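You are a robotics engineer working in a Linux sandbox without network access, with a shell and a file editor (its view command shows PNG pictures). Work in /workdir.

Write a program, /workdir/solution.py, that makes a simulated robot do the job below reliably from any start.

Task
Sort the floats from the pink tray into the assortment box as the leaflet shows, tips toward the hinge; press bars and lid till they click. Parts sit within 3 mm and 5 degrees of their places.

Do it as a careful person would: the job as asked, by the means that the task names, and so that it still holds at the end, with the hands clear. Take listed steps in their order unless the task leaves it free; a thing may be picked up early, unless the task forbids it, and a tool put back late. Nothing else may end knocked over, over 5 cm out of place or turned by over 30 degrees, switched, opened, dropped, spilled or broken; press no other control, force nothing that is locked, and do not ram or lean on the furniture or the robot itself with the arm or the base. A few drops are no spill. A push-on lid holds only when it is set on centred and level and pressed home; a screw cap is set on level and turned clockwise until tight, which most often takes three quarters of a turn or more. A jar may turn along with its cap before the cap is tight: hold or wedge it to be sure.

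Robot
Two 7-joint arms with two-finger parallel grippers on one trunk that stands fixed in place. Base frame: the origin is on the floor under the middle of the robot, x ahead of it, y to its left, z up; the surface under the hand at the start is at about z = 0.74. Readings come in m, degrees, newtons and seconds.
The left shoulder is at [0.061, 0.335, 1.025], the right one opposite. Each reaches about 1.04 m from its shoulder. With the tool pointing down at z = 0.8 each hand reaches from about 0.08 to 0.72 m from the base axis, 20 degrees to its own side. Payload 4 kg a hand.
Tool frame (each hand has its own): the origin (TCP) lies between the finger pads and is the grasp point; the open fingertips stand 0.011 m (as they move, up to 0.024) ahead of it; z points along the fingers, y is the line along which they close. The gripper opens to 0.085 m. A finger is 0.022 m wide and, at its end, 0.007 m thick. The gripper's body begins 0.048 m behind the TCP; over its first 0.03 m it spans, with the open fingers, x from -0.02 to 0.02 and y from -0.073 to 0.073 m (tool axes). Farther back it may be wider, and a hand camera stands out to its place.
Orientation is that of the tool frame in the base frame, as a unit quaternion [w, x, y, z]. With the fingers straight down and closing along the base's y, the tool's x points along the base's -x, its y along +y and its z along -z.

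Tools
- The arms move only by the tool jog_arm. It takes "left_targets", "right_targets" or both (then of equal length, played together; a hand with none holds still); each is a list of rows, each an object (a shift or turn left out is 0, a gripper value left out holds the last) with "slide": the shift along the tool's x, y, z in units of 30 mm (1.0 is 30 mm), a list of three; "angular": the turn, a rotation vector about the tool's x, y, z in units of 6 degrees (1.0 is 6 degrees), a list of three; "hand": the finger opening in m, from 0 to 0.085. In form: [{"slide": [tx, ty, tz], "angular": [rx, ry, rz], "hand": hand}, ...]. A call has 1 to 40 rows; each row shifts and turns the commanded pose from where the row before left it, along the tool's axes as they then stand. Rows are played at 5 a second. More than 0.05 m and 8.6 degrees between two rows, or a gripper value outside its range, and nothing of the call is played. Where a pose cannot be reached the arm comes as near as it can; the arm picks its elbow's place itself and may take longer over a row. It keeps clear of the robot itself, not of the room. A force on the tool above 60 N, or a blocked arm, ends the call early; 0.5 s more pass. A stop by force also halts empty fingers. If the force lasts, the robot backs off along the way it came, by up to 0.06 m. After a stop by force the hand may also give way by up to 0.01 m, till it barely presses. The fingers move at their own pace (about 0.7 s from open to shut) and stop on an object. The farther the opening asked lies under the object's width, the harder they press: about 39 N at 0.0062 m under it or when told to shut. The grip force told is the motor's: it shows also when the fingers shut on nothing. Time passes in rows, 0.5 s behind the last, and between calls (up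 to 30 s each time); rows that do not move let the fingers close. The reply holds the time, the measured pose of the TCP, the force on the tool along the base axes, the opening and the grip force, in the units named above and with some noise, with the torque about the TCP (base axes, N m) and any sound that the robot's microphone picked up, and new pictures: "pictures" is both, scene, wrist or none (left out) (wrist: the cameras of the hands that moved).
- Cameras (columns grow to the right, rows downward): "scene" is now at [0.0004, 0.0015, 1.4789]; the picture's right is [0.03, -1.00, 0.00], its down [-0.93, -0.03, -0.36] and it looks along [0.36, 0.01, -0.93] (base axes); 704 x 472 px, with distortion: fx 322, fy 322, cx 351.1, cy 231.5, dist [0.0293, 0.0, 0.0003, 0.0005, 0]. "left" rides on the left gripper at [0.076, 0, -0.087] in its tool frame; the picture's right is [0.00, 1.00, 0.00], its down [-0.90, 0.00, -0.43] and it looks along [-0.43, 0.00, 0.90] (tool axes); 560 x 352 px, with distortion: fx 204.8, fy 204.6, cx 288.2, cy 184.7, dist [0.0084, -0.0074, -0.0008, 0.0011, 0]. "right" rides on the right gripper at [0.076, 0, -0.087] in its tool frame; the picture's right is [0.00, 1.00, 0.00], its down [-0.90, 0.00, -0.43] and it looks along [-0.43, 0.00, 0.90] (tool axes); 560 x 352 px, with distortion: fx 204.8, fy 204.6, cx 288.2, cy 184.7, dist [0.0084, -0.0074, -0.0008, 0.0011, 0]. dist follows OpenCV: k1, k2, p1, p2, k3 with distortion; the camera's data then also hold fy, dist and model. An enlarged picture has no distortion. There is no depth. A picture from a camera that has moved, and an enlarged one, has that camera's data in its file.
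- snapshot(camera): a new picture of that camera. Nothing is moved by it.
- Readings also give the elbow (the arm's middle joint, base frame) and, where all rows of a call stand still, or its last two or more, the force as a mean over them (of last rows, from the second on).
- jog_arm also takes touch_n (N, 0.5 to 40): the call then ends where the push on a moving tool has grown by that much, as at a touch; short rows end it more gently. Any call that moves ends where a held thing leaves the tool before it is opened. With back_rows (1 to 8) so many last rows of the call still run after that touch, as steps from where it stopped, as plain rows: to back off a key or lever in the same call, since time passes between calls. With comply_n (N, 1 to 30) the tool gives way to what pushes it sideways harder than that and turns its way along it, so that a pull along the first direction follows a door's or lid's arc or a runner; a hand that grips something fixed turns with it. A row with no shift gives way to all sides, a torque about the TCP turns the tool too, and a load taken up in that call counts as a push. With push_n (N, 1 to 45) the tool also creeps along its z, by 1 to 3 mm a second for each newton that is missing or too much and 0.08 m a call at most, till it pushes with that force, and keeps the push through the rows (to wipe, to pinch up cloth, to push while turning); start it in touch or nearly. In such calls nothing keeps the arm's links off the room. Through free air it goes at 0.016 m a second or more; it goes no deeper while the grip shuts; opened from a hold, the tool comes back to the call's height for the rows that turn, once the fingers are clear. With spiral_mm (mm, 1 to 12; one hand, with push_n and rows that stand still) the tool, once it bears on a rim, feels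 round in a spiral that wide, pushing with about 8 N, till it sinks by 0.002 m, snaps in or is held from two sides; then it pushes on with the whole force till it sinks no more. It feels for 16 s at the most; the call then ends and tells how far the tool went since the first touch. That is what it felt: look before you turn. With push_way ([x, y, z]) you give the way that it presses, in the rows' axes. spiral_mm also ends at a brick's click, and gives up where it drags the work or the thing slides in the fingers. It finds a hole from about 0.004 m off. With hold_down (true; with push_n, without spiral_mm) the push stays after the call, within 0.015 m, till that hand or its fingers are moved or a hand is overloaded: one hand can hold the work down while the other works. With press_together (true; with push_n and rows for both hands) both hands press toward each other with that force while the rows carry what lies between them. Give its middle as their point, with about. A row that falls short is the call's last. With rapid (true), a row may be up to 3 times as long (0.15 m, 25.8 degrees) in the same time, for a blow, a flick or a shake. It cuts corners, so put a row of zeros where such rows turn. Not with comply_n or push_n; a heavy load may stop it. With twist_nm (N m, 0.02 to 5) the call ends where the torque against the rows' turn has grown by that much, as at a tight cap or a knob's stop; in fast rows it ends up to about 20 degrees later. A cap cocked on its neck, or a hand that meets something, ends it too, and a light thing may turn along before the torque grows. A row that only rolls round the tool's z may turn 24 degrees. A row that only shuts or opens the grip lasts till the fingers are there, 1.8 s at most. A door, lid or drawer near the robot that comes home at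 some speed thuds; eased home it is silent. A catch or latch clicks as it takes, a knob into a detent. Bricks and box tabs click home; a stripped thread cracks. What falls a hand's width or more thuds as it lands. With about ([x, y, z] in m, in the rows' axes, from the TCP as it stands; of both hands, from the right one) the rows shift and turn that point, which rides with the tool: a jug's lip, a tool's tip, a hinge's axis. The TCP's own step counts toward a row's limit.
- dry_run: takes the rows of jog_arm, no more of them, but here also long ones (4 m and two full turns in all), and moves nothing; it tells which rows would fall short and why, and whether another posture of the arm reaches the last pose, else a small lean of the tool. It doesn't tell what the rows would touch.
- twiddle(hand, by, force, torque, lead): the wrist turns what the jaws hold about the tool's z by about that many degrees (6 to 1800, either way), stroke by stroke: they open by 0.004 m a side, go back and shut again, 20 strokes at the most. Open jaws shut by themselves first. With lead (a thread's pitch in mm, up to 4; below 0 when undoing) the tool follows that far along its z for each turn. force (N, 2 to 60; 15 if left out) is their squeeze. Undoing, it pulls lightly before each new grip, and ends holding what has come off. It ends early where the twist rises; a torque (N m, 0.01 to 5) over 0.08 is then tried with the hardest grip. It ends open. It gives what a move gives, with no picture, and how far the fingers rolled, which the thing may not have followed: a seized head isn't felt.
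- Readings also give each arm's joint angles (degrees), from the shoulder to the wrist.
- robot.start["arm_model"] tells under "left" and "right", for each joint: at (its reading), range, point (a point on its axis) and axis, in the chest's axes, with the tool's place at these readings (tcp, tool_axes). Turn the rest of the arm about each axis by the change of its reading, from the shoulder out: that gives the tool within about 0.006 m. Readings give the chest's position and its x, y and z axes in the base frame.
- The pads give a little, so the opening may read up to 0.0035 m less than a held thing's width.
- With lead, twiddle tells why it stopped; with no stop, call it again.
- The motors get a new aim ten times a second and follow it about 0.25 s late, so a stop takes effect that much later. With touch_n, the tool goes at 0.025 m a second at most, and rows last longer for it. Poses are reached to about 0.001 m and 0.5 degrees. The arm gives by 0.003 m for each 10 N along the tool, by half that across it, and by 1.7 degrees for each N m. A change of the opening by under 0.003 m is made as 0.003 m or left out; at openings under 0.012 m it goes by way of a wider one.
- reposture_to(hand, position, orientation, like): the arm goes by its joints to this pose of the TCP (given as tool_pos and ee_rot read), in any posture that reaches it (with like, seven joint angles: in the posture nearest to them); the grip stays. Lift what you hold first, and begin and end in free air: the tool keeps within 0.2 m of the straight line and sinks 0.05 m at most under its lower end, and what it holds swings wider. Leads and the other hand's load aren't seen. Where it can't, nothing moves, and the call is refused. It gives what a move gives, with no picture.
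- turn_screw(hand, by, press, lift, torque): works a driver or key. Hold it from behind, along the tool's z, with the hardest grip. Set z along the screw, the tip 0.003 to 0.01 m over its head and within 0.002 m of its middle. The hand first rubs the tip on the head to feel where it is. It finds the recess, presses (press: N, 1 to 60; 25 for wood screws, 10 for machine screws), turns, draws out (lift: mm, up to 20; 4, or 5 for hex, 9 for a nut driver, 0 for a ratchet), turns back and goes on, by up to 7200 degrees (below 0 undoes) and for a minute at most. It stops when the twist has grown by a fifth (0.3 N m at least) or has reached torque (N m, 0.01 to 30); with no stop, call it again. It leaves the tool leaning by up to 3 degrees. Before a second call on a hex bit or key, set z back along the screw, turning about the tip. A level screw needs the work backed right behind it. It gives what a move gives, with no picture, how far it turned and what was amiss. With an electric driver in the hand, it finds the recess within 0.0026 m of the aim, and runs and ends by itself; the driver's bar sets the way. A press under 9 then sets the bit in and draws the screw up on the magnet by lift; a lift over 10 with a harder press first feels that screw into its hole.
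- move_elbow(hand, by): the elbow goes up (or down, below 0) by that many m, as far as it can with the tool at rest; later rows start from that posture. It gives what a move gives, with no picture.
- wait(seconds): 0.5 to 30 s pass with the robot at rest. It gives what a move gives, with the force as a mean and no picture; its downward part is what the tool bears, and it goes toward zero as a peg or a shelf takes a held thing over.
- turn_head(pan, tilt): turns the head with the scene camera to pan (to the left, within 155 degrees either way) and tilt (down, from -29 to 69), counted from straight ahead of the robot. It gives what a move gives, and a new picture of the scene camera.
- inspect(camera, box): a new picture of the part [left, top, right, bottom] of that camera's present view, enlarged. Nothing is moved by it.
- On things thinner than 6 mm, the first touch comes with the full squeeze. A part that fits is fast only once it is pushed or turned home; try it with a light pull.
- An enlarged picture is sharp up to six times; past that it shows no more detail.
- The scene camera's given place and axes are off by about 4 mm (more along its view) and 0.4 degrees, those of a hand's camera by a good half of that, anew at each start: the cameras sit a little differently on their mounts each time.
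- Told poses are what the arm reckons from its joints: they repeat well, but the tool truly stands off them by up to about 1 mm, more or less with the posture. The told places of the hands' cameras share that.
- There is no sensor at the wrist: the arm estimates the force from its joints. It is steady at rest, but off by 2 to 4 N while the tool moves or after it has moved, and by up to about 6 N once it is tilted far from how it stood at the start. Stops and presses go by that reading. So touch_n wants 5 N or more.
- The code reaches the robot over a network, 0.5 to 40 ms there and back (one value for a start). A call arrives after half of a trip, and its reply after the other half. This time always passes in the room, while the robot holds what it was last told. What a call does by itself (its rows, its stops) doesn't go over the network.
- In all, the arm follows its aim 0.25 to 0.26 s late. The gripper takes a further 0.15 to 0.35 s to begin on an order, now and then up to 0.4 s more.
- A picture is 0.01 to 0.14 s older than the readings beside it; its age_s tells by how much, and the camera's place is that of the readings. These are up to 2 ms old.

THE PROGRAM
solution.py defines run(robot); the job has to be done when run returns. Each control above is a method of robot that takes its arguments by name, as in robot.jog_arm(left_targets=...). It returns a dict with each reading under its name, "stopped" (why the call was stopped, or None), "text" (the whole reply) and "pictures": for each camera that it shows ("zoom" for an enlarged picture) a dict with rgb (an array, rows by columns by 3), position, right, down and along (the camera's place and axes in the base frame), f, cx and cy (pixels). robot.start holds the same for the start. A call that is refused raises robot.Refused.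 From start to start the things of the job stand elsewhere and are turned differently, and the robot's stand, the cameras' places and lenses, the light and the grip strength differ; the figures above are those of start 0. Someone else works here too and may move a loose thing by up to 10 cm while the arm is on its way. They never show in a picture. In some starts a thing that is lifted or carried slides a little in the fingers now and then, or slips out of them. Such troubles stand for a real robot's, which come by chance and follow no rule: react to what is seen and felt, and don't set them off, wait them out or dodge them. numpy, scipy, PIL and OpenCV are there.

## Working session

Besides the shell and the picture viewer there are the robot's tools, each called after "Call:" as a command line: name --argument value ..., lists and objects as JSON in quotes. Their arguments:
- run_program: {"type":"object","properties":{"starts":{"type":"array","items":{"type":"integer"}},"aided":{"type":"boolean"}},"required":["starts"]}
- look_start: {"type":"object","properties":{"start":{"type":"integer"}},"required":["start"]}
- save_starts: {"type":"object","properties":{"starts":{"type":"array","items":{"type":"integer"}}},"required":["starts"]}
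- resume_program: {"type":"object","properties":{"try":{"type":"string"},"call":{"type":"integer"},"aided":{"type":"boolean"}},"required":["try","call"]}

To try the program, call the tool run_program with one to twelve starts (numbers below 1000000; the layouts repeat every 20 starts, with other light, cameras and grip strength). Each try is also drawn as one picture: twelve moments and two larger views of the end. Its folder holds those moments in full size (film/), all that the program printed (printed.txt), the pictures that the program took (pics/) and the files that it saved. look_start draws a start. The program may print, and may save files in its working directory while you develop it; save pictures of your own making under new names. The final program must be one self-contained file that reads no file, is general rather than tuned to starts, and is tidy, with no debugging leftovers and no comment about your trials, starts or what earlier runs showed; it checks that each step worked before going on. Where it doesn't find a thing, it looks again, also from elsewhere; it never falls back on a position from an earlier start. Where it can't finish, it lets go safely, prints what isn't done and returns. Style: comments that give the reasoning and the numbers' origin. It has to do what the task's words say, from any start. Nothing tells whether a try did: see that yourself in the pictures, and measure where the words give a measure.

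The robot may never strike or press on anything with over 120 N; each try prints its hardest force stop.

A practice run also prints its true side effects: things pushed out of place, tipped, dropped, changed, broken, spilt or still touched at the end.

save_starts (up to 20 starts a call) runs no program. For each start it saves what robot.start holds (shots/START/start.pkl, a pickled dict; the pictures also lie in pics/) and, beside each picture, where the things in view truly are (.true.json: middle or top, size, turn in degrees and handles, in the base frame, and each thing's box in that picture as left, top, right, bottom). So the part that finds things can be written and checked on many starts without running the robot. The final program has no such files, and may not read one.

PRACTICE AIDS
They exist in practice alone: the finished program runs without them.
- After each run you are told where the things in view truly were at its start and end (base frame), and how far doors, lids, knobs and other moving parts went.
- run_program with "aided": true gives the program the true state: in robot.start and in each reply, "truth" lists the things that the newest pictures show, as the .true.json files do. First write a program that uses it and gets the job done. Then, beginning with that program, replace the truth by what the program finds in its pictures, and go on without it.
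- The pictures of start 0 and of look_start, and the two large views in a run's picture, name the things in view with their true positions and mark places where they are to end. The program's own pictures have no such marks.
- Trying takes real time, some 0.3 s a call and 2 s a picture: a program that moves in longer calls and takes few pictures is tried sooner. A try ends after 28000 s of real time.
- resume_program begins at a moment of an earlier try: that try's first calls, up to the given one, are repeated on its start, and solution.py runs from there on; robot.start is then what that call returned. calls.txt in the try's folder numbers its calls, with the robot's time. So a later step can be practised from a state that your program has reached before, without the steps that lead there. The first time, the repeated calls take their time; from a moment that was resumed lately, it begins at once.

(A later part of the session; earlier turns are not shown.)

```bash
cd /workdir && sed -n 1,330p src/60_job.py
```

```text
# ---------------------------------------------------------------- getting about and looking

class Worker:
    """Both arms and the head: moves that keep clear of the bench, and the looks that fill it in."""

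    def __init__(self, robot):
        self.robot, self.bench = robot, Bench()
        self.arms = self.left, self.right = Arm(robot, "left"), Arm(robot, "right")
        self.arm = self.right  # the one at work; the other is parked
        self.skew = np.zeros(3)  # from where the scene camera shows things to where the hands find them

    def other(self, arm):
        return self.right if arm is self.left else self.left

    def arm_for(self, part, point):
        """Floats are the left arm's and blocks the right one's, unless they lie beyond the box."""
        divide = self.bench.box.p[1] + (-0.13 if part in FLOATS else 0.13)
        return self.left if point[1] > divide else self.right

    def travel(self, arm, goal, opening=None):
        """Draws back along the fingers, crosses at the lowest clear height and goes in along the fingers."""
        width = max(arm.width, opening or 0)
        load = corners(0.011, width / 2, [0.024])
        if arm.part:
            load = np.r_[load, arm.held(corners(*arm.part.half[:2], (-arm.part.half[2], arm.part.half[2])))]
        points = self.bench.obstacles()
        lowest = TABLE + 0.05 + load[:, 2].max() if self.bench.box else TABLE + 0.25
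        for height in np.linspace(lowest, TABLE + 0.25, 10):
            start, end = (pose.backed(max(0, pose.p[2] / pose.R[2, 2] - height / pose.R[2, 2]))
                          for pose in (arm.aim, goal))
            spin = arm.spin_to(start, end)
            near = points[points[:, 2] > height - 0.08]
            if all(min(clearance(pose, width, near, load)) > 8 * MM for pose in arm.line(start, end, 0.015, spin)):
                break
        if norm(start.p - arm.aim.p) > 2 * MM:
            arm.follow(arm.line(arm.aim, start, 0.03))
        arm.raise_elbow()
        # The doubled row keeps the lagging arm from cutting the corner.
        arm.follow(arm.line(arm.aim, end, spin=spin) + [end] + arm.line(end, goal, 0.025), opening)
        arm.settle(goal)
        if opening is not None and abs(arm.width - opening) > 1.5 * MM:
            arm.grip(opening)

    def park(self, arm):
        if norm(arm.pose.p - arm.parking.p) > 0.01:
            self.travel(arm, arm.parking)

    def go(self, arm, goal, opening=None):
        self.park(self.other(arm))
        self.arm = arm
        self.travel(arm, goal, opening)

    def peer(self, arm, target, half, height):
        """A view of the patch round target, by the hand from about that height; target's x is the camera's side."""
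        points = self.bench.obstacles()
        for rise, lean, turn in product((0, 0.05, 0.1), (0, -20, 20), (0, 180, 90, -90)):
            # The fingers hide what lies more than 29 degrees behind the camera, so the patch ends there.
            ahead = np.tan(np.radians(29)) * (height + rise - MOUNT.p[2]) - MOUNT.p[0] - half[turn % 180 > 0]
            pose = level(target.p, target.yaw + turn).turned(lean * Y) @ Pose((ahead, 0, height + rise), DOWN)
            if min(clearance(pose, arm.width, points)) > 0.012 and arm.reaches(pose):
                self.go(arm, pose)
                return arm.look(target(corners(*half)))
        raise Trouble(f"no hand can look at {target.p.round(2)}")

    def calibrate(self, arm):
        """Measures the camera's mount at the parking place, turning the hand till the background suits."""
        results = []
        for turn in (0, 40, 80, 120):
            self.travel(arm, arm.parking.turned(-arm.sign * turn * Z), WIDE)
            results.append(arm.calibrate())
            if results[-1][0] > 0.95:
                break
        share, mount = max(results, key=lambda result: result[0])
        if share > 0.75:
            arm.mount = mount

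    def overviews(self):
        """Views of the whole table, each with the patch it shows: three by the head, then by the hands."""
        for arm in self.arms:
            self.park(arm)
        scene, views = View(self.robot.turn_head(pan=0, tilt=60)["pictures"]["scene"]), []
        for y in (0.04, 0.38, -0.3):
            centre, half = np.array([0.49, y, TABLE]), (0.3, 0.29)
            window = scene.window(centre + corners(*half), scene.pose)
            view = View(self.robot.inspect(camera="scene", box=window)["pictures"]["zoom"])
            view.pose = view.pose.moved(self.skew)
            views.append((view, centre, half))
        yield views
        for y, x in product((0.04, 0.26, 0.48, -0.18, -0.4), (0.38, 0.6)):
            centre, half = np.array([x, y, TABLE]), (0.19, 0.19)
            yield [(self.peer(self.left if y > 0 else self.right, Pose(centre), half, 0.3), centre, half)]

    def find_box(self):
        """Finds the box, and with it the tray, the tub and the loose dividers and bars."""
        bench = self.bench
        for views in self.overviews():
            boxes = [fit_box(patch[0], rough) for patch in views for rough in spot_box(*patch)]
            if boxes and best(boxes).score > 1.5:
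                break
        else:
            raise Trouble("the box is nowhere to be seen")
        bench.box = rough = best(boxes).pose
        self.view_box(self.right, search=False)
        shift = bench.box.p - rough.p
        self.skew = self.skew + shift
        for view, centre, half in views:
            view.pose = view.pose.moved(shift)
            bench.tray = find_tray(view, centre, half) or bench.tray
            bench.note(find_blocks(view, centre, half), centre, 0)
        # The tub stands behind the parts on the right; the box and the floor are pale too, so they are left out.
        bench.tall = find_tall(views[-1][0], bench.box.at_height(TABLE).p + (0.25, -0.36, 0), (0.2, 0.2))

    def view_box(self, arm, x=0, search=True):
        """Measures the box from over its front half at x, where neither fingers nor dividers hide anything."""
        bench = self.bench
        for height in (0.13, 0.25):
            self.go(arm, bench.box @ level((x, 0.05, height + 0.1 * (arm.part in (LONG, SHORT))), -90) @ Pose(R=DOWN))
            view = arm.look(bench.box(corners(height, 0.75 * height)))
            found = fit_box(view, bench.box)
            if found.score < 1.9:
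                roughs = spot_box(view, bench.box.at_height(TABLE).p, (0.25, 0.25))
                found = best([found] + [fit_box(view, rough) for rough in roughs])
            if found.score > 1.5:
                bench.box = found.pose
                return view
        if not search:
            raise Trouble("the box is not where it seemed to be")
        self.find_box()
        return self.view_box(arm, x, search=False)

    def view_tray(self):
        """Measures the tray from its side away from the box, looking under the lid; returns the floats seen."""
        bench, overviews = self.bench, self.overviews()
        while True:
            if bench.tray:
                centre, half = bench.tray.at_height(TABLE).p, (0.2, 0.2)
                view = self.peer(self.left, level(centre, 90), (0.16, 0.16), 0.27)
                bench.tray = find_tray(view, centre, half)
                if bench.tray:
                    return bench.note(find_floats(view, centre, (0.16, 0.16)), centre, 0.16)
            views = next(overviews, None)
            if views is None:
                raise Trouble("the tray is nowhere to be seen")
            bench.tray = next(filter(None, (find_tray(*patch) for patch in views)), None)


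# ---------------------------------------------------------------- the job

# Offsets in the box's frame that are tried in turn where a part catches; the notches have 1 mm of play.
OFFSETS = [size * MM * way for size in (0.7, 1.4) for way in (-Y, X, -X, Y)]


class Job(Worker):
    """The leaflet's steps, each with its check and another attempt if that fails."""

    def __init__(self, robot):
        super().__init__(robot)
        self.tries = Counter()
        self.vacated = []  # parts as they lay before they were taken: free spots with room for the hand
        self.tray_home = None

    def work(self):
        for arm in self.arms:
            self.persist(self.calibrate, arm)
        self.persist(self.find_box)
        while todo := [place for place in PLACES if place not in self.bench.done]:
            self.persist(self.install, todo[0])
        self.persist(self.close_lid)
        self.persist(self.return_tray)

    def persist(self, step, *arguments):
        """Repeats a step until it works; each step has so many attempts over the whole job."""
        while self.tries[step, arguments] < 8:
            self.tries[step, arguments] += 1
            try:
                return step(*arguments)
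            except (Trouble, self.robot.Refused) as trouble:
                print(f"Trying again: {trouble}.")
        raise Trouble("a step keeps failing")

    def finish(self):
        """Puts back whatever is still held, clears the hands and tells what isn't done."""
        for arm in (self.arm, self.other(self.arm)):
            try:
                if arm.part:
                    self.put_down(arm, arm.origin)
                self.park(arm)
            except (Trouble, self.robot.Refused) as trouble:
                print(f"The {arm.side} hand could not be cleared: {trouble}.")
        left = [place.part.name for place in PLACES if place not in self.bench.done] + ["lid"] * self.bench.lid_open
        print("Not done: " + ", ".join(left) if left else "The box is filled and shut.")

    # ---- the tray

    def clear_tray(self):
        """Draws the tray out from under or beside the open lid until the hand has room over every float."""
        bench = self.bench
        for _ in range(3):
            floats = [thing for thing in self.view_tray() if within(bench.tray, TRAY_HALF, thing.pose.p)]
            self.tray_home = self.tray_home or bench.tray
            away = bench.tray.R[:, 1] * np.sign(bench.tray.R[:, 1] @ (bench.tray.p - bench.box.p))
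            hands, lid = [thing.pose @ next(grasps(thing.part)).tool for thing in floats], bench.box(LID_POINTS)
            # Beyond 0.17 m from its first place the tray would overhang the table's edge.
            room, shift = 0.17 - (bench.tray.p - self.tray_home.p) @ away, 0
            while shift < room - 0.02 and any(min(clearance(hand.moved(shift * away), 0.03, lid)) < 0 for hand in hands):
                shift += 0.01
            if shift == 0:
                return
            self.draw_tray((shift + 0.02) * away)

    def draw_tray(self, shift):
        """Draws the tray sideways with the spread fingers just inside its leading wall."""
        bench, opening = self.bench, 0.075
        ahead = level(bench.tray.p, heading(shift)).at_height(TRAY_FLOOR + 3 * MM)
        points = bench.obstacles()
        spots = [pointing_at(ahead @ level((0.107, y, 0), turn), opening)
                 for y in (0, 0.012, -0.012, 0.024, -0.024) for turn in (0, 180)]
        tool = max(spots, key=lambda spot: min(4 * MM, *clearance(spot, opening, points)))
        self.go(self.left, tool.backed(HOVER), opening)
        self.left.feel(tool, 3 * MM)
        self.left.feel(self.left.aim.moved(shift), 5 * MM, 15)
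        self.left.move(self.left.aim.moved(0.05 * Z - 4 * MM * unit(shift)), 0.01)

    def return_tray(self):
        """Draws the tray back to its first place, or as near as it goes without touching the box."""
        bench = self.bench
        if norm(bench.tray.p - self.tray_home.p) < 0.015:
            return
        for _ in range(3):
            self.view_tray()
            axis = bench.tray.R[:, 1]
            shift = axis * ((self.tray_home.p - bench.tray.p) @ axis)
            rim = bench.box(wall(corners(*BOX_HALF), [0]))
            while norm(shift) > 0.01 and any(within(bench.tray.moved(shift), TRAY_HALF + 0.012, p) for p in rim):
                shift -= 4 * MM * unit(shift)
            if norm(shift) < 0.015:
                return
            self.draw_tray(shift)
        raise Trouble("the tray is not back in its place")

    # ---- fetching a part

    def searches(self, part):
        """Ever wider looks for a part; after each the bench knows more."""
        bench = self.bench
        yield
        if part in FLOATS:
            self.clear_tray()
            yield
        for views in self.overviews():
            for view, centre, half in views:
                bench.note((find_floats if part in FLOATS else find_blocks)(view, centre, half), centre, 0)
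            yield

    def locate(self, place):
        """A loose part for this place as seen from near by: the arm over it, the sighting and the view."""
        bench, part = self.bench, place.part

        def effort(thing):
            """Strays in the box come first, since they are in the way; then the easiest to take."""
            if within(bench.box, BOX_HALF, thing.pose.p):
                return 0, norm(thing.pose.p - bench.box(place.pose.p))
            grasp = bench.plan_grasp(self.arm_for(part, thing.pose.p), thing)
            return 1, (grasp.cost if grasp else 99) - 10 * thing.score

        for _ in self.searches(part):
            while known := [thing for thing in bench.loose if thing.part.name == part.name]:
                rough = min(known, key=effort)
                bench.loose.remove(rough)
                arm, length = self.arm_for(part, rough.pose.p), part.half[0] + 0.04
                # From its side its height and slope show; of the two sides, the one that turns the wrist less.
                outward = heading(rough.pose.p - arm.pivots[0])
                across = outward + wrap(rough.pose.yaw + 90 - outward, 180)
                view = self.peer(arm, level(rough.pose.p, across), (0.045, length), 0.13)
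                centre, half = rough.pose.at_height(TABLE).p, (length + 0.03,) * 2
                seen = bench.note((find_floats if part in FLOATS else find_blocks)(view, centre, half), centre, 0.025)
                if seen := [thing for thing in seen if thing.part.name == part.name]:
                    return arm, min(seen, key=lambda thing: norm(thing.pose.p - centre)), view
        raise Trouble(f"no loose {part.name} is to be seen")

    def pick(self, place):
        """Grips a loose part for this place where it lies; returns the arm, the sighting and the grasp."""
        bench = self.bench
        arm, thing, far = self.locate(place)
        part, grasp = thing.part, bench.plan_grasp(arm, thing)
        if grasp is None:
            if part in FLOATS:
                self.clear_tray()
            raise Trouble(f"there is no room to take the {part.name}")
        self.go(arm, (thing.pose @ grasp.tool).backed(HOVER), grasp.opening)
        bench.loose.remove(thing)
        # A second look tells that it is still there and, together with the first, how high it lies.
        near = arm.look(thing.pose(corners(part.half[0] + 0.012, 0.025, (-part.half[2], part.half[2]))))
        pose = part.fit([far, near], thing.pose, (2, 2, 5, 0.2, 4, 3)).pose
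        if part in FLOATS:
            resting = part.lying(pose, bench.ground(pose.p))
            if abs(resting.p[2] - pose.p[2]) < 3.5 * MM:
                pose = resting
        thing = part.fit([near], pose, (0.5, 1, 0, 0, 0, 1))
        if thing.score < part.sure:
            raise Trouble(f"the {part.name} is no longer where it was")
        thing = thing._replace(pose=thing.pose.unrolled())
        if arm.feel(thing.pose @ grasp.tool, 3 * MM):
            arm.move(arm.aim.backed(0.5 * MM))
        try:
            arm.take(part, thing.pose)
        except Trouble:
            arm.let_go()
            raise
        return arm, thing, grasp

    def put_down(self, arm, tool):
        self.go(arm, tool.moved(HOVER * Z))
        arm.feel(tool.moved(-MM * Z))
        arm.let_go()

    def shift_to_open(self, arm, thing):
        """Lays a part that could only be taken awkwardly where an earlier one lay."""
        part, points = thing.part, self.bench.obstacles()
        upright = level(thing.pose.p, thing.pose.yaw).inv() @ thing.pose
        spots = [level(old.pose.p + (part.half - old.part.half) * Z, old.pose.yaw + turn) @ upright
                 for old in self.vacated if type(old.part) is type(part) for turn in (0, 180)]
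        spots = [spot for spot in spots if arm.reaches(spot @ arm.held.inv())] or [thing.pose]
        spot = max(spots, key=lambda spot: min(clearance(spot @ arm.held.inv(), arm.width, points)))
        self.put_down(arm, spot @ arm.held.inv())
        self.bench.loose.append(Thing(part, spot, 1))

    def hand_over(self, giver):
```

```bash
cd /workdir && sed -n 330,540p src/60_job.py; cat dev/hook.py; cat lg.sh; cat dev/u.py; cat dev/sh.py
```

```text
    def hand_over(self, giver):
        """Rights a fallen part: the hands lean toward each other, and the other one takes it by its top."""
        bench, taker, fallen = self.bench, self.other(giver), giver.part
        part = next(block for block in (LONG, SHORT, BAR) if block.fallen is fallen)
        view = self.measure_load(giver)
        held = giver.held.turned(-90 * fallen.top_side(view, view.tool @ giver.held) * X)
        grasp = max(sorted(grasps(part), key=lambda grasp: grasp.cost)[:2], key=lambda grasp: norm((held @ grasp.tool).p))
        # The part's top faces the taker's side, 45 degrees up, and the giver's fingers are square to it.
        top, fingers = unit(Z + taker.sign * Y), -unit(Z + giver.sign * Y)
        side = fingers * np.sign(held.R[2, 1])
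        points = bench.obstacles()
        for z, y, x in product((0.11, 0.17, 0.24), (-0.2, -0.1, 0), (0.05, 0, 0.1)):
            meeting = Pose((bench.box.p[0] + x, y, TABLE + z), np.c_[np.cross(side, top), side, top])
            give, take = meeting @ held.inv(), meeting @ grasp.tool
            if (giver.reaches(give, give.backed(0.05)) and taker.reaches(take, take.backed(0.05))
                    and min(clearance(give, 0.04, points, held(part.surface)) + clearance(take, 0.04, points)) > 0.015):
                break
        self.go(giver, give)
        self.travel(taker, take.backed(0.05), grasp.opening + 8 * MM)
        self.arm = taker
        taker.feel(take, 4 * MM)
        taker.take(part, meeting)
        taker.origin = giver.origin.moved(0.02 * Z)
        giver.let_go()
        self.park(giver)
        return taker

    def measure_load(self, arm):
        """Measures how the part sits in the fingers, as it may have slid or swung between the pads."""
        part = arm.part
        view = arm.look((arm.pose @ arm.held)(corners(part.half[0] + 0.015, 0.02, (-part.half[2], part.half[2]))))
        expected = view.tool @ arm.held
        found = part.fit([view], expected, (2, 0.2, 0.3, 0.1, 0.5, 1))
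        arm.held = view.tool.inv() @ found.pose
        return view

    # ---- setting it in place

    def install(self, place):
        bench, part, arm = self.bench, place.part, self.arm
        if not arm.part and self.tries[self.install, (place,)] > 1:
            self.check_box(place, strays=True)
            if place in bench.done:
                return
        if not arm.part:
            arm, thing, grasp = self.pick(place)
            seat = bench.box @ place.pose
            if part in FLOATS and grasp.firm and norm(thing.pose(part.half * X) - seat(part.half * X)) < 0.01:
                # It lies in its cradle already, perhaps under a bar, and only needs setting straight.
                self.measure_load(arm)
                arm.feel((seat @ arm.held.inv()).at_height(arm.aim.p[2] + 0.5 * MM), MM, 10)
                arm.let_go()
                return self.check_box(place)
            arm.move(arm.aim.backed(HOVER) if part in FLOATS else arm.aim.moved(HOVER * Z), 8 * MM)
            if not grasp.firm:
                return self.shift_to_open(arm, thing)
            if not within(bench.box, BOX_HALF, thing.pose.p):
                self.vacated.append(thing)
        if arm.part is not part:
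            arm = self.hand_over(arm)
        self.insert(arm, place)
        if part in FLOATS:
            return self.check_box(place)
        (self.snap_bar if part is BAR else self.seat_divider)(arm, place)
        bench.done.append(place)
        if part is BAR:
            self.check_box(place)

    def insert(self, arm, place):
        """Lowers the held part into its place and lets go once it is felt to be all the way down."""
        bench, seat = self.bench, self.bench.plan_seat(arm, place)
        # The part hovers with its underside 15 mm over the rim, and is aimed finely just over its guides.
        above = RIM + 0.015 - (seat.p[2] - place.part.half[2])
        stretch = above - 0.011 if place.part in (LONG, SHORT) else 0.012
        self.go(arm, (bench.box @ seat @ arm.held.inv()).moved(above * Z))
        found = fit_box(arm.look(bench.box(LABELS[:, None] + corners(0.035, 0.015)).reshape(-1, 3)), bench.box)
        if found.score < 0.8:
            self.view_box(arm)
            self.go(arm, (bench.box @ seat @ arm.held.inv()).moved(above * Z))
        else:
            bench.box = found.pose
        self.measure_load(arm)
        goal = bench.box @ seat @ arm.held.inv()
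        arm.move(goal.moved(above * Z), 5 * MM)
        if not arm.feel(goal.moved(stretch * Z), 4 * MM):
            arm.settle(goal.moved(stretch * Z), 0.3 * MM)
        if not self.feel_down(arm, goal):
            arm.move(arm.aim.at_height(goal.p[2] + above), 8 * MM)
            raise Trouble(f"the {place.part.name} does not go down into its place")
        arm.let_go()

    def feel_down(self, arm, goal):
        """Where the part catches, tries a little to each side, and goes on from where it got deeper."""
        aim, lowest = goal, np.inf
        while True:
            touched = arm.feel(aim.moved(-0.5 * MM * Z), 1.5 * MM)
            height = arm.pose.p[2] - goal.p[2]
            # Fingertips on a cradle's ribs stop it up to 3 mm high; a bar on its pins' tops stands 7 mm high.
            if height < 4.5 * MM or not touched:
                return True
            if height < lowest - 3 * MM:
                lowest, centre, offsets = height, aim, list(OFFSETS)
            if not offsets:
                return False
            aim = centre.moved(self.bench.box.R @ offsets.pop(0))
            lifted = aim.moved((height + 2.5 * MM) * Z)
            arm.follow([arm.aim.moved(2.5 * MM * Z), lifted, lifted])
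            arm.settle(lifted, 0.3 * MM)

    def press(self, arm, spot, highest, forces):
        """Presses on spot with shut fingertips, harder and harder until something clicks.

        Returns whether it did, and how far above spot the fingertips ended. What is met higher than
        highest is not in its place, and is not pressed.
        """
        tool = pointing_at(spot)
        self.go(arm, tool.backed(highest + 0.015), 0)
        arm.heard = ""
        if arm.feel(tool.backed(-5 * MM)) and arm.pose.p[2] - tool.p[2] < highest:
            for force in forces:
                if not arm.clicked:
                    arm.jog([{}] * 6, push_n=force)
        height = arm.pose.p[2] - tool.p[2]
        arm.move(arm.aim.moved(0.03 * Z), 6 * MM)
        return arm.clicked, height

    def top_of(self, arm, place):
        """The middle of a placed part's top, turned as the hand now is."""
        return level(self.bench.box(place.pose(place.part.half * Z)), arm.pose.yaw)

    def seat_divider(self, arm, place):
        _, height = self.press(arm, self.top_of(arm, place), 0.012, [12])
        if abs(height) > 2.5 * MM:
            raise Trouble(f"the {place.part.name} is not down in its slots")

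    def snap_bar(self, arm, place):
        early = arm.clicked
        clicked, height = self.press(arm, self.top_of(arm, place), 3.5 * MM, (15, 28, 38, 45))
        if not (early or clicked) and not -2.5 * MM < height < 0.5 * MM:
            self.bench.loose.append(Thing(BAR, self.bench.box @ place.pose, 1))
            raise Trouble("the keeper bar has not snapped onto its pins")

    def check_box(self, newest, strays=False):
        """Looks whether the floats on the newest part's side lie in their places, and for strays.

        The view is from over that side, since a float's slope would else pass for a turn.
        """
        bench, side = self.bench, np.sign(newest.pose.p[0])
        view = self.view_box(self.arm, side * SECTIONS[1, 0])
        for place in [place for place in CRADLES if place in bench.done + [newest] and place.pose.p[0] * side > 0]:
            seat = bench.box @ place.pose
            found = place.part.fit([view], seat, (2, 1.5, 0, 0, 0, 4))
            error = seat.inv() @ found.pose
            # The task allows 3 mm and 5 degrees. A margin is kept, unless setting it straight did not help.
            # Farther than 2 mm back, its butt lies on the end stop.
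            leeway = 0.7 if self.tries[self.install, (place,)] < 3 else 1
            off = max(norm(error.p) / (3 * MM), -error.p[0] / (2 * MM), abs(error.yaw) / 5)
            good = bool(found.score > 0.5 and off < leeway)
            bench.done = [other for other in bench.done if other is not place] + [place] * good
            strays = strays or not good
        if strays:
            centre = bench.box.at_height(TABLE).p
            bench.note(find_floats(view, centre, (0.13, 0.13)) + find_blocks(view, centre, (0.15, 0.15)), centre, 0)

    # ---- the lid

    def lid_way(self, x, turn, first_lean):
        """Tool poses and openings that swing the lid's free edge down between the parted fingers.

        The hinge has no friction: the rear finger lifts the lid, the gap is narrow where it tips over,
        and the front finger lowers it. The hand leans forward at the end, to keep the rear finger off it.
        """
        poses, openings = [], []
        for angle in np.arange(LID_OPEN, 7, -2.5):
            opening, shift, depth, lean = (np.interp(angle, (10, 50, 75, 100, 125, 135), values) for values in (
                (50, 40, 26, 26, 44, 50), (20, 15, 8, -8, -14, -12), (14, 14, 16, 16, 18, 18),
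                (20, 15, first_lean, first_lean, first_lean, first_lean)))
            edge = Pose(lid_pose(angle)((x, -LID_LENGTH, 3 * MM)), rot(lean * X))
            poses.append(pointing_at(self.bench.box @ edge @ level((0, shift * MM, -depth * MM), turn), opening * MM))
            openings.append(opening * MM)
        return poses, openings

    def close_lid(self):
        bench = self.bench
        for lean, arm, x, turn in product((0, 6, 12), (self.arm, self.other(self.arm)), (0.05, -0.05), (0, 180)):
            poses, openings = self.lid_way(x, turn, lean)
            if arm.reaches(poses[0].backed(HOVER), *poses[::10]):
                break
        self.view_box(arm)
        poses, openings = self.lid_way(x, turn, lean)
        self.go(arm, poses[0].backed(HOVER), openings[0])
        if arm.feel(poses[0], 3 * MM):
            raise Trouble("the fingers did not go round the lid's edge")
        arm.follow(poses[1:], openings[1:])
        arm.move(arm.aim.moved(-0.012 * bench.box.R[:, 1]), MM)
        arm.move(arm.aim.backed(0.03), 0.01)
        # The latch is in the middle of the front wall; the shut lid's top is 38 mm over the floor.
        clicked, height = self.press(arm, bench.box @ level((0, -0.076, 0.038), turn), 0.016, (12, 22, 32, 45))
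        if not clicked and not -3 * MM < height < MM:
            raise Trouble("the lid has not clicked shut")
        bench.lid_open = False


def run(robot):
    job = Job(robot)
    try:
        job.work()
    except Trouble as trouble:
        print(f"Giving up: {trouble}.")
    job.finish()


import pickle as _pk, sys as _sys, time as _time, builtins as _b
_n=[0]; _truth=[None]; _J=[None]; _log=open('log.txt','w',buffering=1); _t0=_time.time()
def print(*a,**k):
    _b.print(*a,file=_log)
    if str(a[0]).startswith(('Trying','Giving','Not done','The ')): _b.print(*a)
np.set_printoptions(suppress=True,precision=1,linewidth=170)
def P(p): return '(%s|%s)'%(' '.join('%.1f'%v for v in p.p/MM),' '.join('%.1f'%v for v in rotvec(p.R)))
def T(t): return '%s%s %s %.2f'%(t.part.name if t.part else 'box','' if getattr(t.part,'fallen',1) else '*',P(t.pose),t.score)
def dump(name,view,**kw):
    _n[0]+=1; name='v%03d_%s'%(_n[0],name); view.name=name
    d=dict(png=cv2.imencode('.png',view.rgb.astype(np.uint8))[1],told=(view.pose.p,view.pose.R),pose=(view.pose.p,view.pose.R),focal=view.focal,centre=view.centre,truth=_truth[0])
    if hasattr(view,'tool'): kw['tool']=view.tool
    if _J[0].bench.box: kw['box']=_J[0].bench.box
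    for k,v in kw.items(): d[k]=('P',v.p,v.R) if isinstance(v,Pose) else v
    _pk.dump(d,open(name+'.pkl','wb')); print('  view',name)
_calls=[0]
class _R:
    def __init__(s,r): s.r=r; s.start=r.start; s.Refused=r.Refused
    def __getattr__(s,k):
        def f(**a):
            _calls[0]+=1; r=getattr(s.r,k)(**a)
            if r.get('truth') and r.get('pictures'): _truth[0]=r['truth']
            if k=='inspect' and a['camera']=='scene': dump('scene',View(r['pictures']['zoom']))
            if k=='move_elbow': print('   elbow',r[a['hand']+'_joint angles'],r[a['hand']+'_tool_pos'],r['t'])
            return r
        return f
_jog=Arm.jog
def _j(self,rows,**o):
    try: return _jog(self,rows,**o)
    finally:
        r=self.reply
        print('   jog#%d'%_calls[0],self.side[0],len(rows),o or '','t%.0f'%r['t'],self.pose.p/MM,'y%.0f'%self.pose.yaw,'w%.1f'%(self.width/MM),'g%.0f'%self.read('finger_force'),'F',self.read('contact_force'),'j',self.joints[[0,1,2,6]].astype(int),(r.get('stopped') or '').replace('the force on the tool changed by as much as was asked; the commanded pose now lies on the row\'s line, as far along as the tool got','touch'),r.get('heard') or '')
Arm.jog=_j
_look=Arm.look
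def _l(self,pts):
    v=_look(self,pts); dump(_sys._getframe(1).f_code.co_name,v,held=self.held if self.part else None,part=self.part and self.part.name,width=self.width); return v
Arm.look=_l
def _wrap(owner,name,after,before=None):
    f=owner[name] if isinstance(owner,dict) else getattr(owner,name)
    def g(*a,**k):
        s=before(*a) if before else None
        r=f(*a,**k)
        if after: after(r,s,*a)
        return r
    if isinstance(owner,dict): owner[name]=g
    else: setattr(owner,name,g)
def _true(t):
    c=[q for q in _truth[0] or [] if (t.part.name if t.part else 'box') in q['name']]
    if not c: return ''
    q=min(c,key=lambda q:norm(np.array(q['centre'])-t.pose.p)); return 'err %s %.0f'%((t.pose.p-q['centre'])/MM,wrap(t.pose.yaw-q['yaw'],180))
def _fit(r,s,*a):
    c=_sys._getframe(2).f_code.co_name
    if c in('pick','measure_load'): print('  fit',c,T(r),'d',P(a[2].inv()@r.pose),_true(r))
    if c=='check_box':
        e=a[2].inv()@r.pose; x=''
        if _truth[0] and any(r.part.name in q['name'] for q in _truth[0]) and any('box' in q['name'] for q in _truth[0]):
            b=[q for q in _truth[0] if 'box' in q['name']][0]; q=min([q for q in _truth[0] if r.part.name in q['name']],key=lambda q:norm(np.array(q['centre'])-r.pose.p))
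            x='true '+P((level((*b['centre'][:2],FLOOR),_J[0].bench.box.yaw)@_J[0].bench.box.inv()@a[2]).inv()@level(q['centre'],q['yaw']))
        print('   chk',r.part.name,P(e),'%.2f'%r.score,x)
_wrap(Float,'fit',_fit); _wrap(Block,'fit',_fit)
_wrap(globals(),'fit_box',lambda r,s,*a:print('  fit_box',T(r),_true(r)))
_wrap(globals(),'find_tray',lambda r,s,*a:print('  tray',r and P(r)))
_wrap(Arm,'calibrate',lambda r,s,a:print('  calib',a.side,'%.2f'%r[0],P(MOUNT.inv()@r[1])))
_wrap(Bench,'note',lambda r,s,b,things,*a:[print('   seen','+' if any(t is q for q in r) else '-',T(t),_true(t)) for t in things if t.score>.42])
_wrap(Bench,'plan_grasp',lambda r,s,b,a,t:_sys._getframe(2).f_code.co_name=='pick' and print('  grasp',r and (P(r.tool),round(r.opening/MM),r.firm,round(r.cost,1))))
_wrap(Job,'press',lambda r,s,*a:print('  press',r[0],'%.1f'%(r[1]/MM)))
_wrap(Job,'measure_load',lambda r,s,j,a:print('  load',P(a.held),'change',P(s.inv()@a.held)),lambda j,a:a.held)
for _k in ('install','close_lid','return_tray','draw_tray','clear_tray','hand_over','shift_to_open','find_box','insert','check_box'):
    _wrap(Job,_k,None,lambda j,*a,_k=_k:print('==' if _k in('install','close_lid','return_tray') else ' -',_k,*[('%d %s'%(PLACES.index(x),x.part.name) if isinstance(x,Place) else x/MM if isinstance(x,np.ndarray) else '') for x in a],'#%d real %.0f'%(_calls[0],_time.time()-_t0)))
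_init=Job.__init__
def _i(self,robot): _J[0]=self; _init(self,_R(robot))
Job.__init__=_i
#!/bin/bash
# lg.sh run from to
sed -n "/$2/,/$3/p" runs/$1/log.txt | sed "s/{'touch_n': \([0-9]*\)}/T\1/; s/stopped in row \([0-9]*\) ([a-z]* hand):/row\1/; s/  */ /g; s/; the commanded.*//" | cut -c1-${W:-150}
import sys;sys.tracebacklimit=-3 if 0 else 3
import sys,pickle,glob,re,time
sys.path.insert(0,'/workdir/dev')
from lib import *
np.set_printoptions(suppress=True,precision=2,linewidth=170)
def load(f):
    d=pickle.load(open(f,'rb')); v=View.__new__(View)
    if 'png' in d: d['rgb']=cv2.imdecode(d.pop('png'),1)
    v.rgb=d.pop('rgb').astype(np.float32); v.told=Pose(*d.pop('told')); v.pose=Pose(*d.pop('pose')); v.size=np.array(v.rgb.shape[1::-1])
    for k,x in d.items(): setattr(v,k,Pose(*x[1:]) if isinstance(x,tuple) and len(x)==3 and isinstance(x[0],str) and x[0]=='P' else x)
    if '/007_' in f:
        v.centre=v.centre-0.5
        if hasattr(v,'tool'):
            v.mount=Pose(np.array([75.75,0,-87])*MM,rot([-19.99,-19.99,88.36])); v.tool=Pose(v.tool.p,v.told.R@v.mount.R.T); v.told=v.pose=v.tool@v.mount
    if re.search(r'/0(09|10|11|12)_',f) and hasattr(v,'tool') and v.pose.p[2]<1.3: v.pose=v.pose@Pose(np.array([0,.38,-1.93])*MM)
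    return v
def num(f): return int(re.search(r'start(\d+)',f).group(1))
def files(p): return sorted(glob.glob('/workdir/runs/'+p),key=lambda f:(num(f),f))
def sheet(ims,cols,sc=1,out='a',names=None):
    ims=[np.clip(i,0,255).astype(np.uint8) for i in ims]; ims=[np.dstack([i]*3) if i.ndim==2 else i for i in ims]
    h=max(i.shape[0] for i in ims);w=max(i.shape[1] for i in ims);o=[]
    for n,i in enumerate(ims):
        c=np.zeros((h,w,3),np.uint8);c[:i.shape[0],:i.shape[1]]=i
        c=cv2.resize(c,None,fx=sc,fy=sc,interpolation=cv2.INTER_CUBIC if sc>1 else cv2.INTER_AREA)
        if names: cv2.putText(c,str(names[n]),(3,13),0,0.5,(0,255,255),1)
        o.append(c)
    while len(o)%cols:o.append(o[0]*0)
    cv2.imwrite('/workdir/pics/%s.png'%out,np.vstack([np.hstack(o[r:r+cols]) for r in range(0,len(o),cols)])[...,::-1])
def draw(im,v,pts,col=(0,255,0),closed=True,dots=False):
    q=np.round(np.clip(v.project(pts),-5000,5000)*16).astype(np.int32)
    if dots:
        for a in q: cv2.circle(im,tuple(int(k) for k in a),12,col,-1,cv2.LINE_AA,4)
    else: cv2.polylines(im,[q],closed,col,1,cv2.LINE_AA,4)
def big(v,s):
    import copy; w=copy.copy(v); w.focal=v.focal*s; w.centre=(v.centre+.5)*s-.5
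    return cv2.resize(v.rgb.astype(np.uint8),None,fx=s,fy=s,interpolation=cv2.INTER_CUBIC),w
def L(run,n): return load(glob.glob('/workdir/runs/%s/v%03d_*.pkl'%(run,n))[0])
def P(p): return '(%s|%s)'%(' '.join('%.1f'%v for v in p.p/MM),' '.join('%.1f'%v for v in rotvec(p.R)))
def show(v,things,s=1.5):
    im,w=big(v,s)
    for (part,pose,*_),col in zip(things,[(0,255,0),(255,255,0),(0,255,255)]*20):
        if isinstance(part,Block):
            for e in part.edges(pose.inv()(v.pose.p))[0]: draw(im,w,pose(e.points),col,dots=True)
        else:
            p,n,sg=part.skin(pose.inv()(v.pose.p)); draw(im,w,pose(p[sg==-1]),col,dots=True)
    return im
from u import *
# sh.py run cols scale names...
fs=[f for n in sys.argv[4:] for f in files(sys.argv[1]+'/'+n+'.pkl')]
sheet([load(f).rgb for f in fs],int(sys.argv[2]),float(sys.argv[3]),'a',['%d %s'%(num(f),f.split('/')[-1][:-4]) for f in fs])
```

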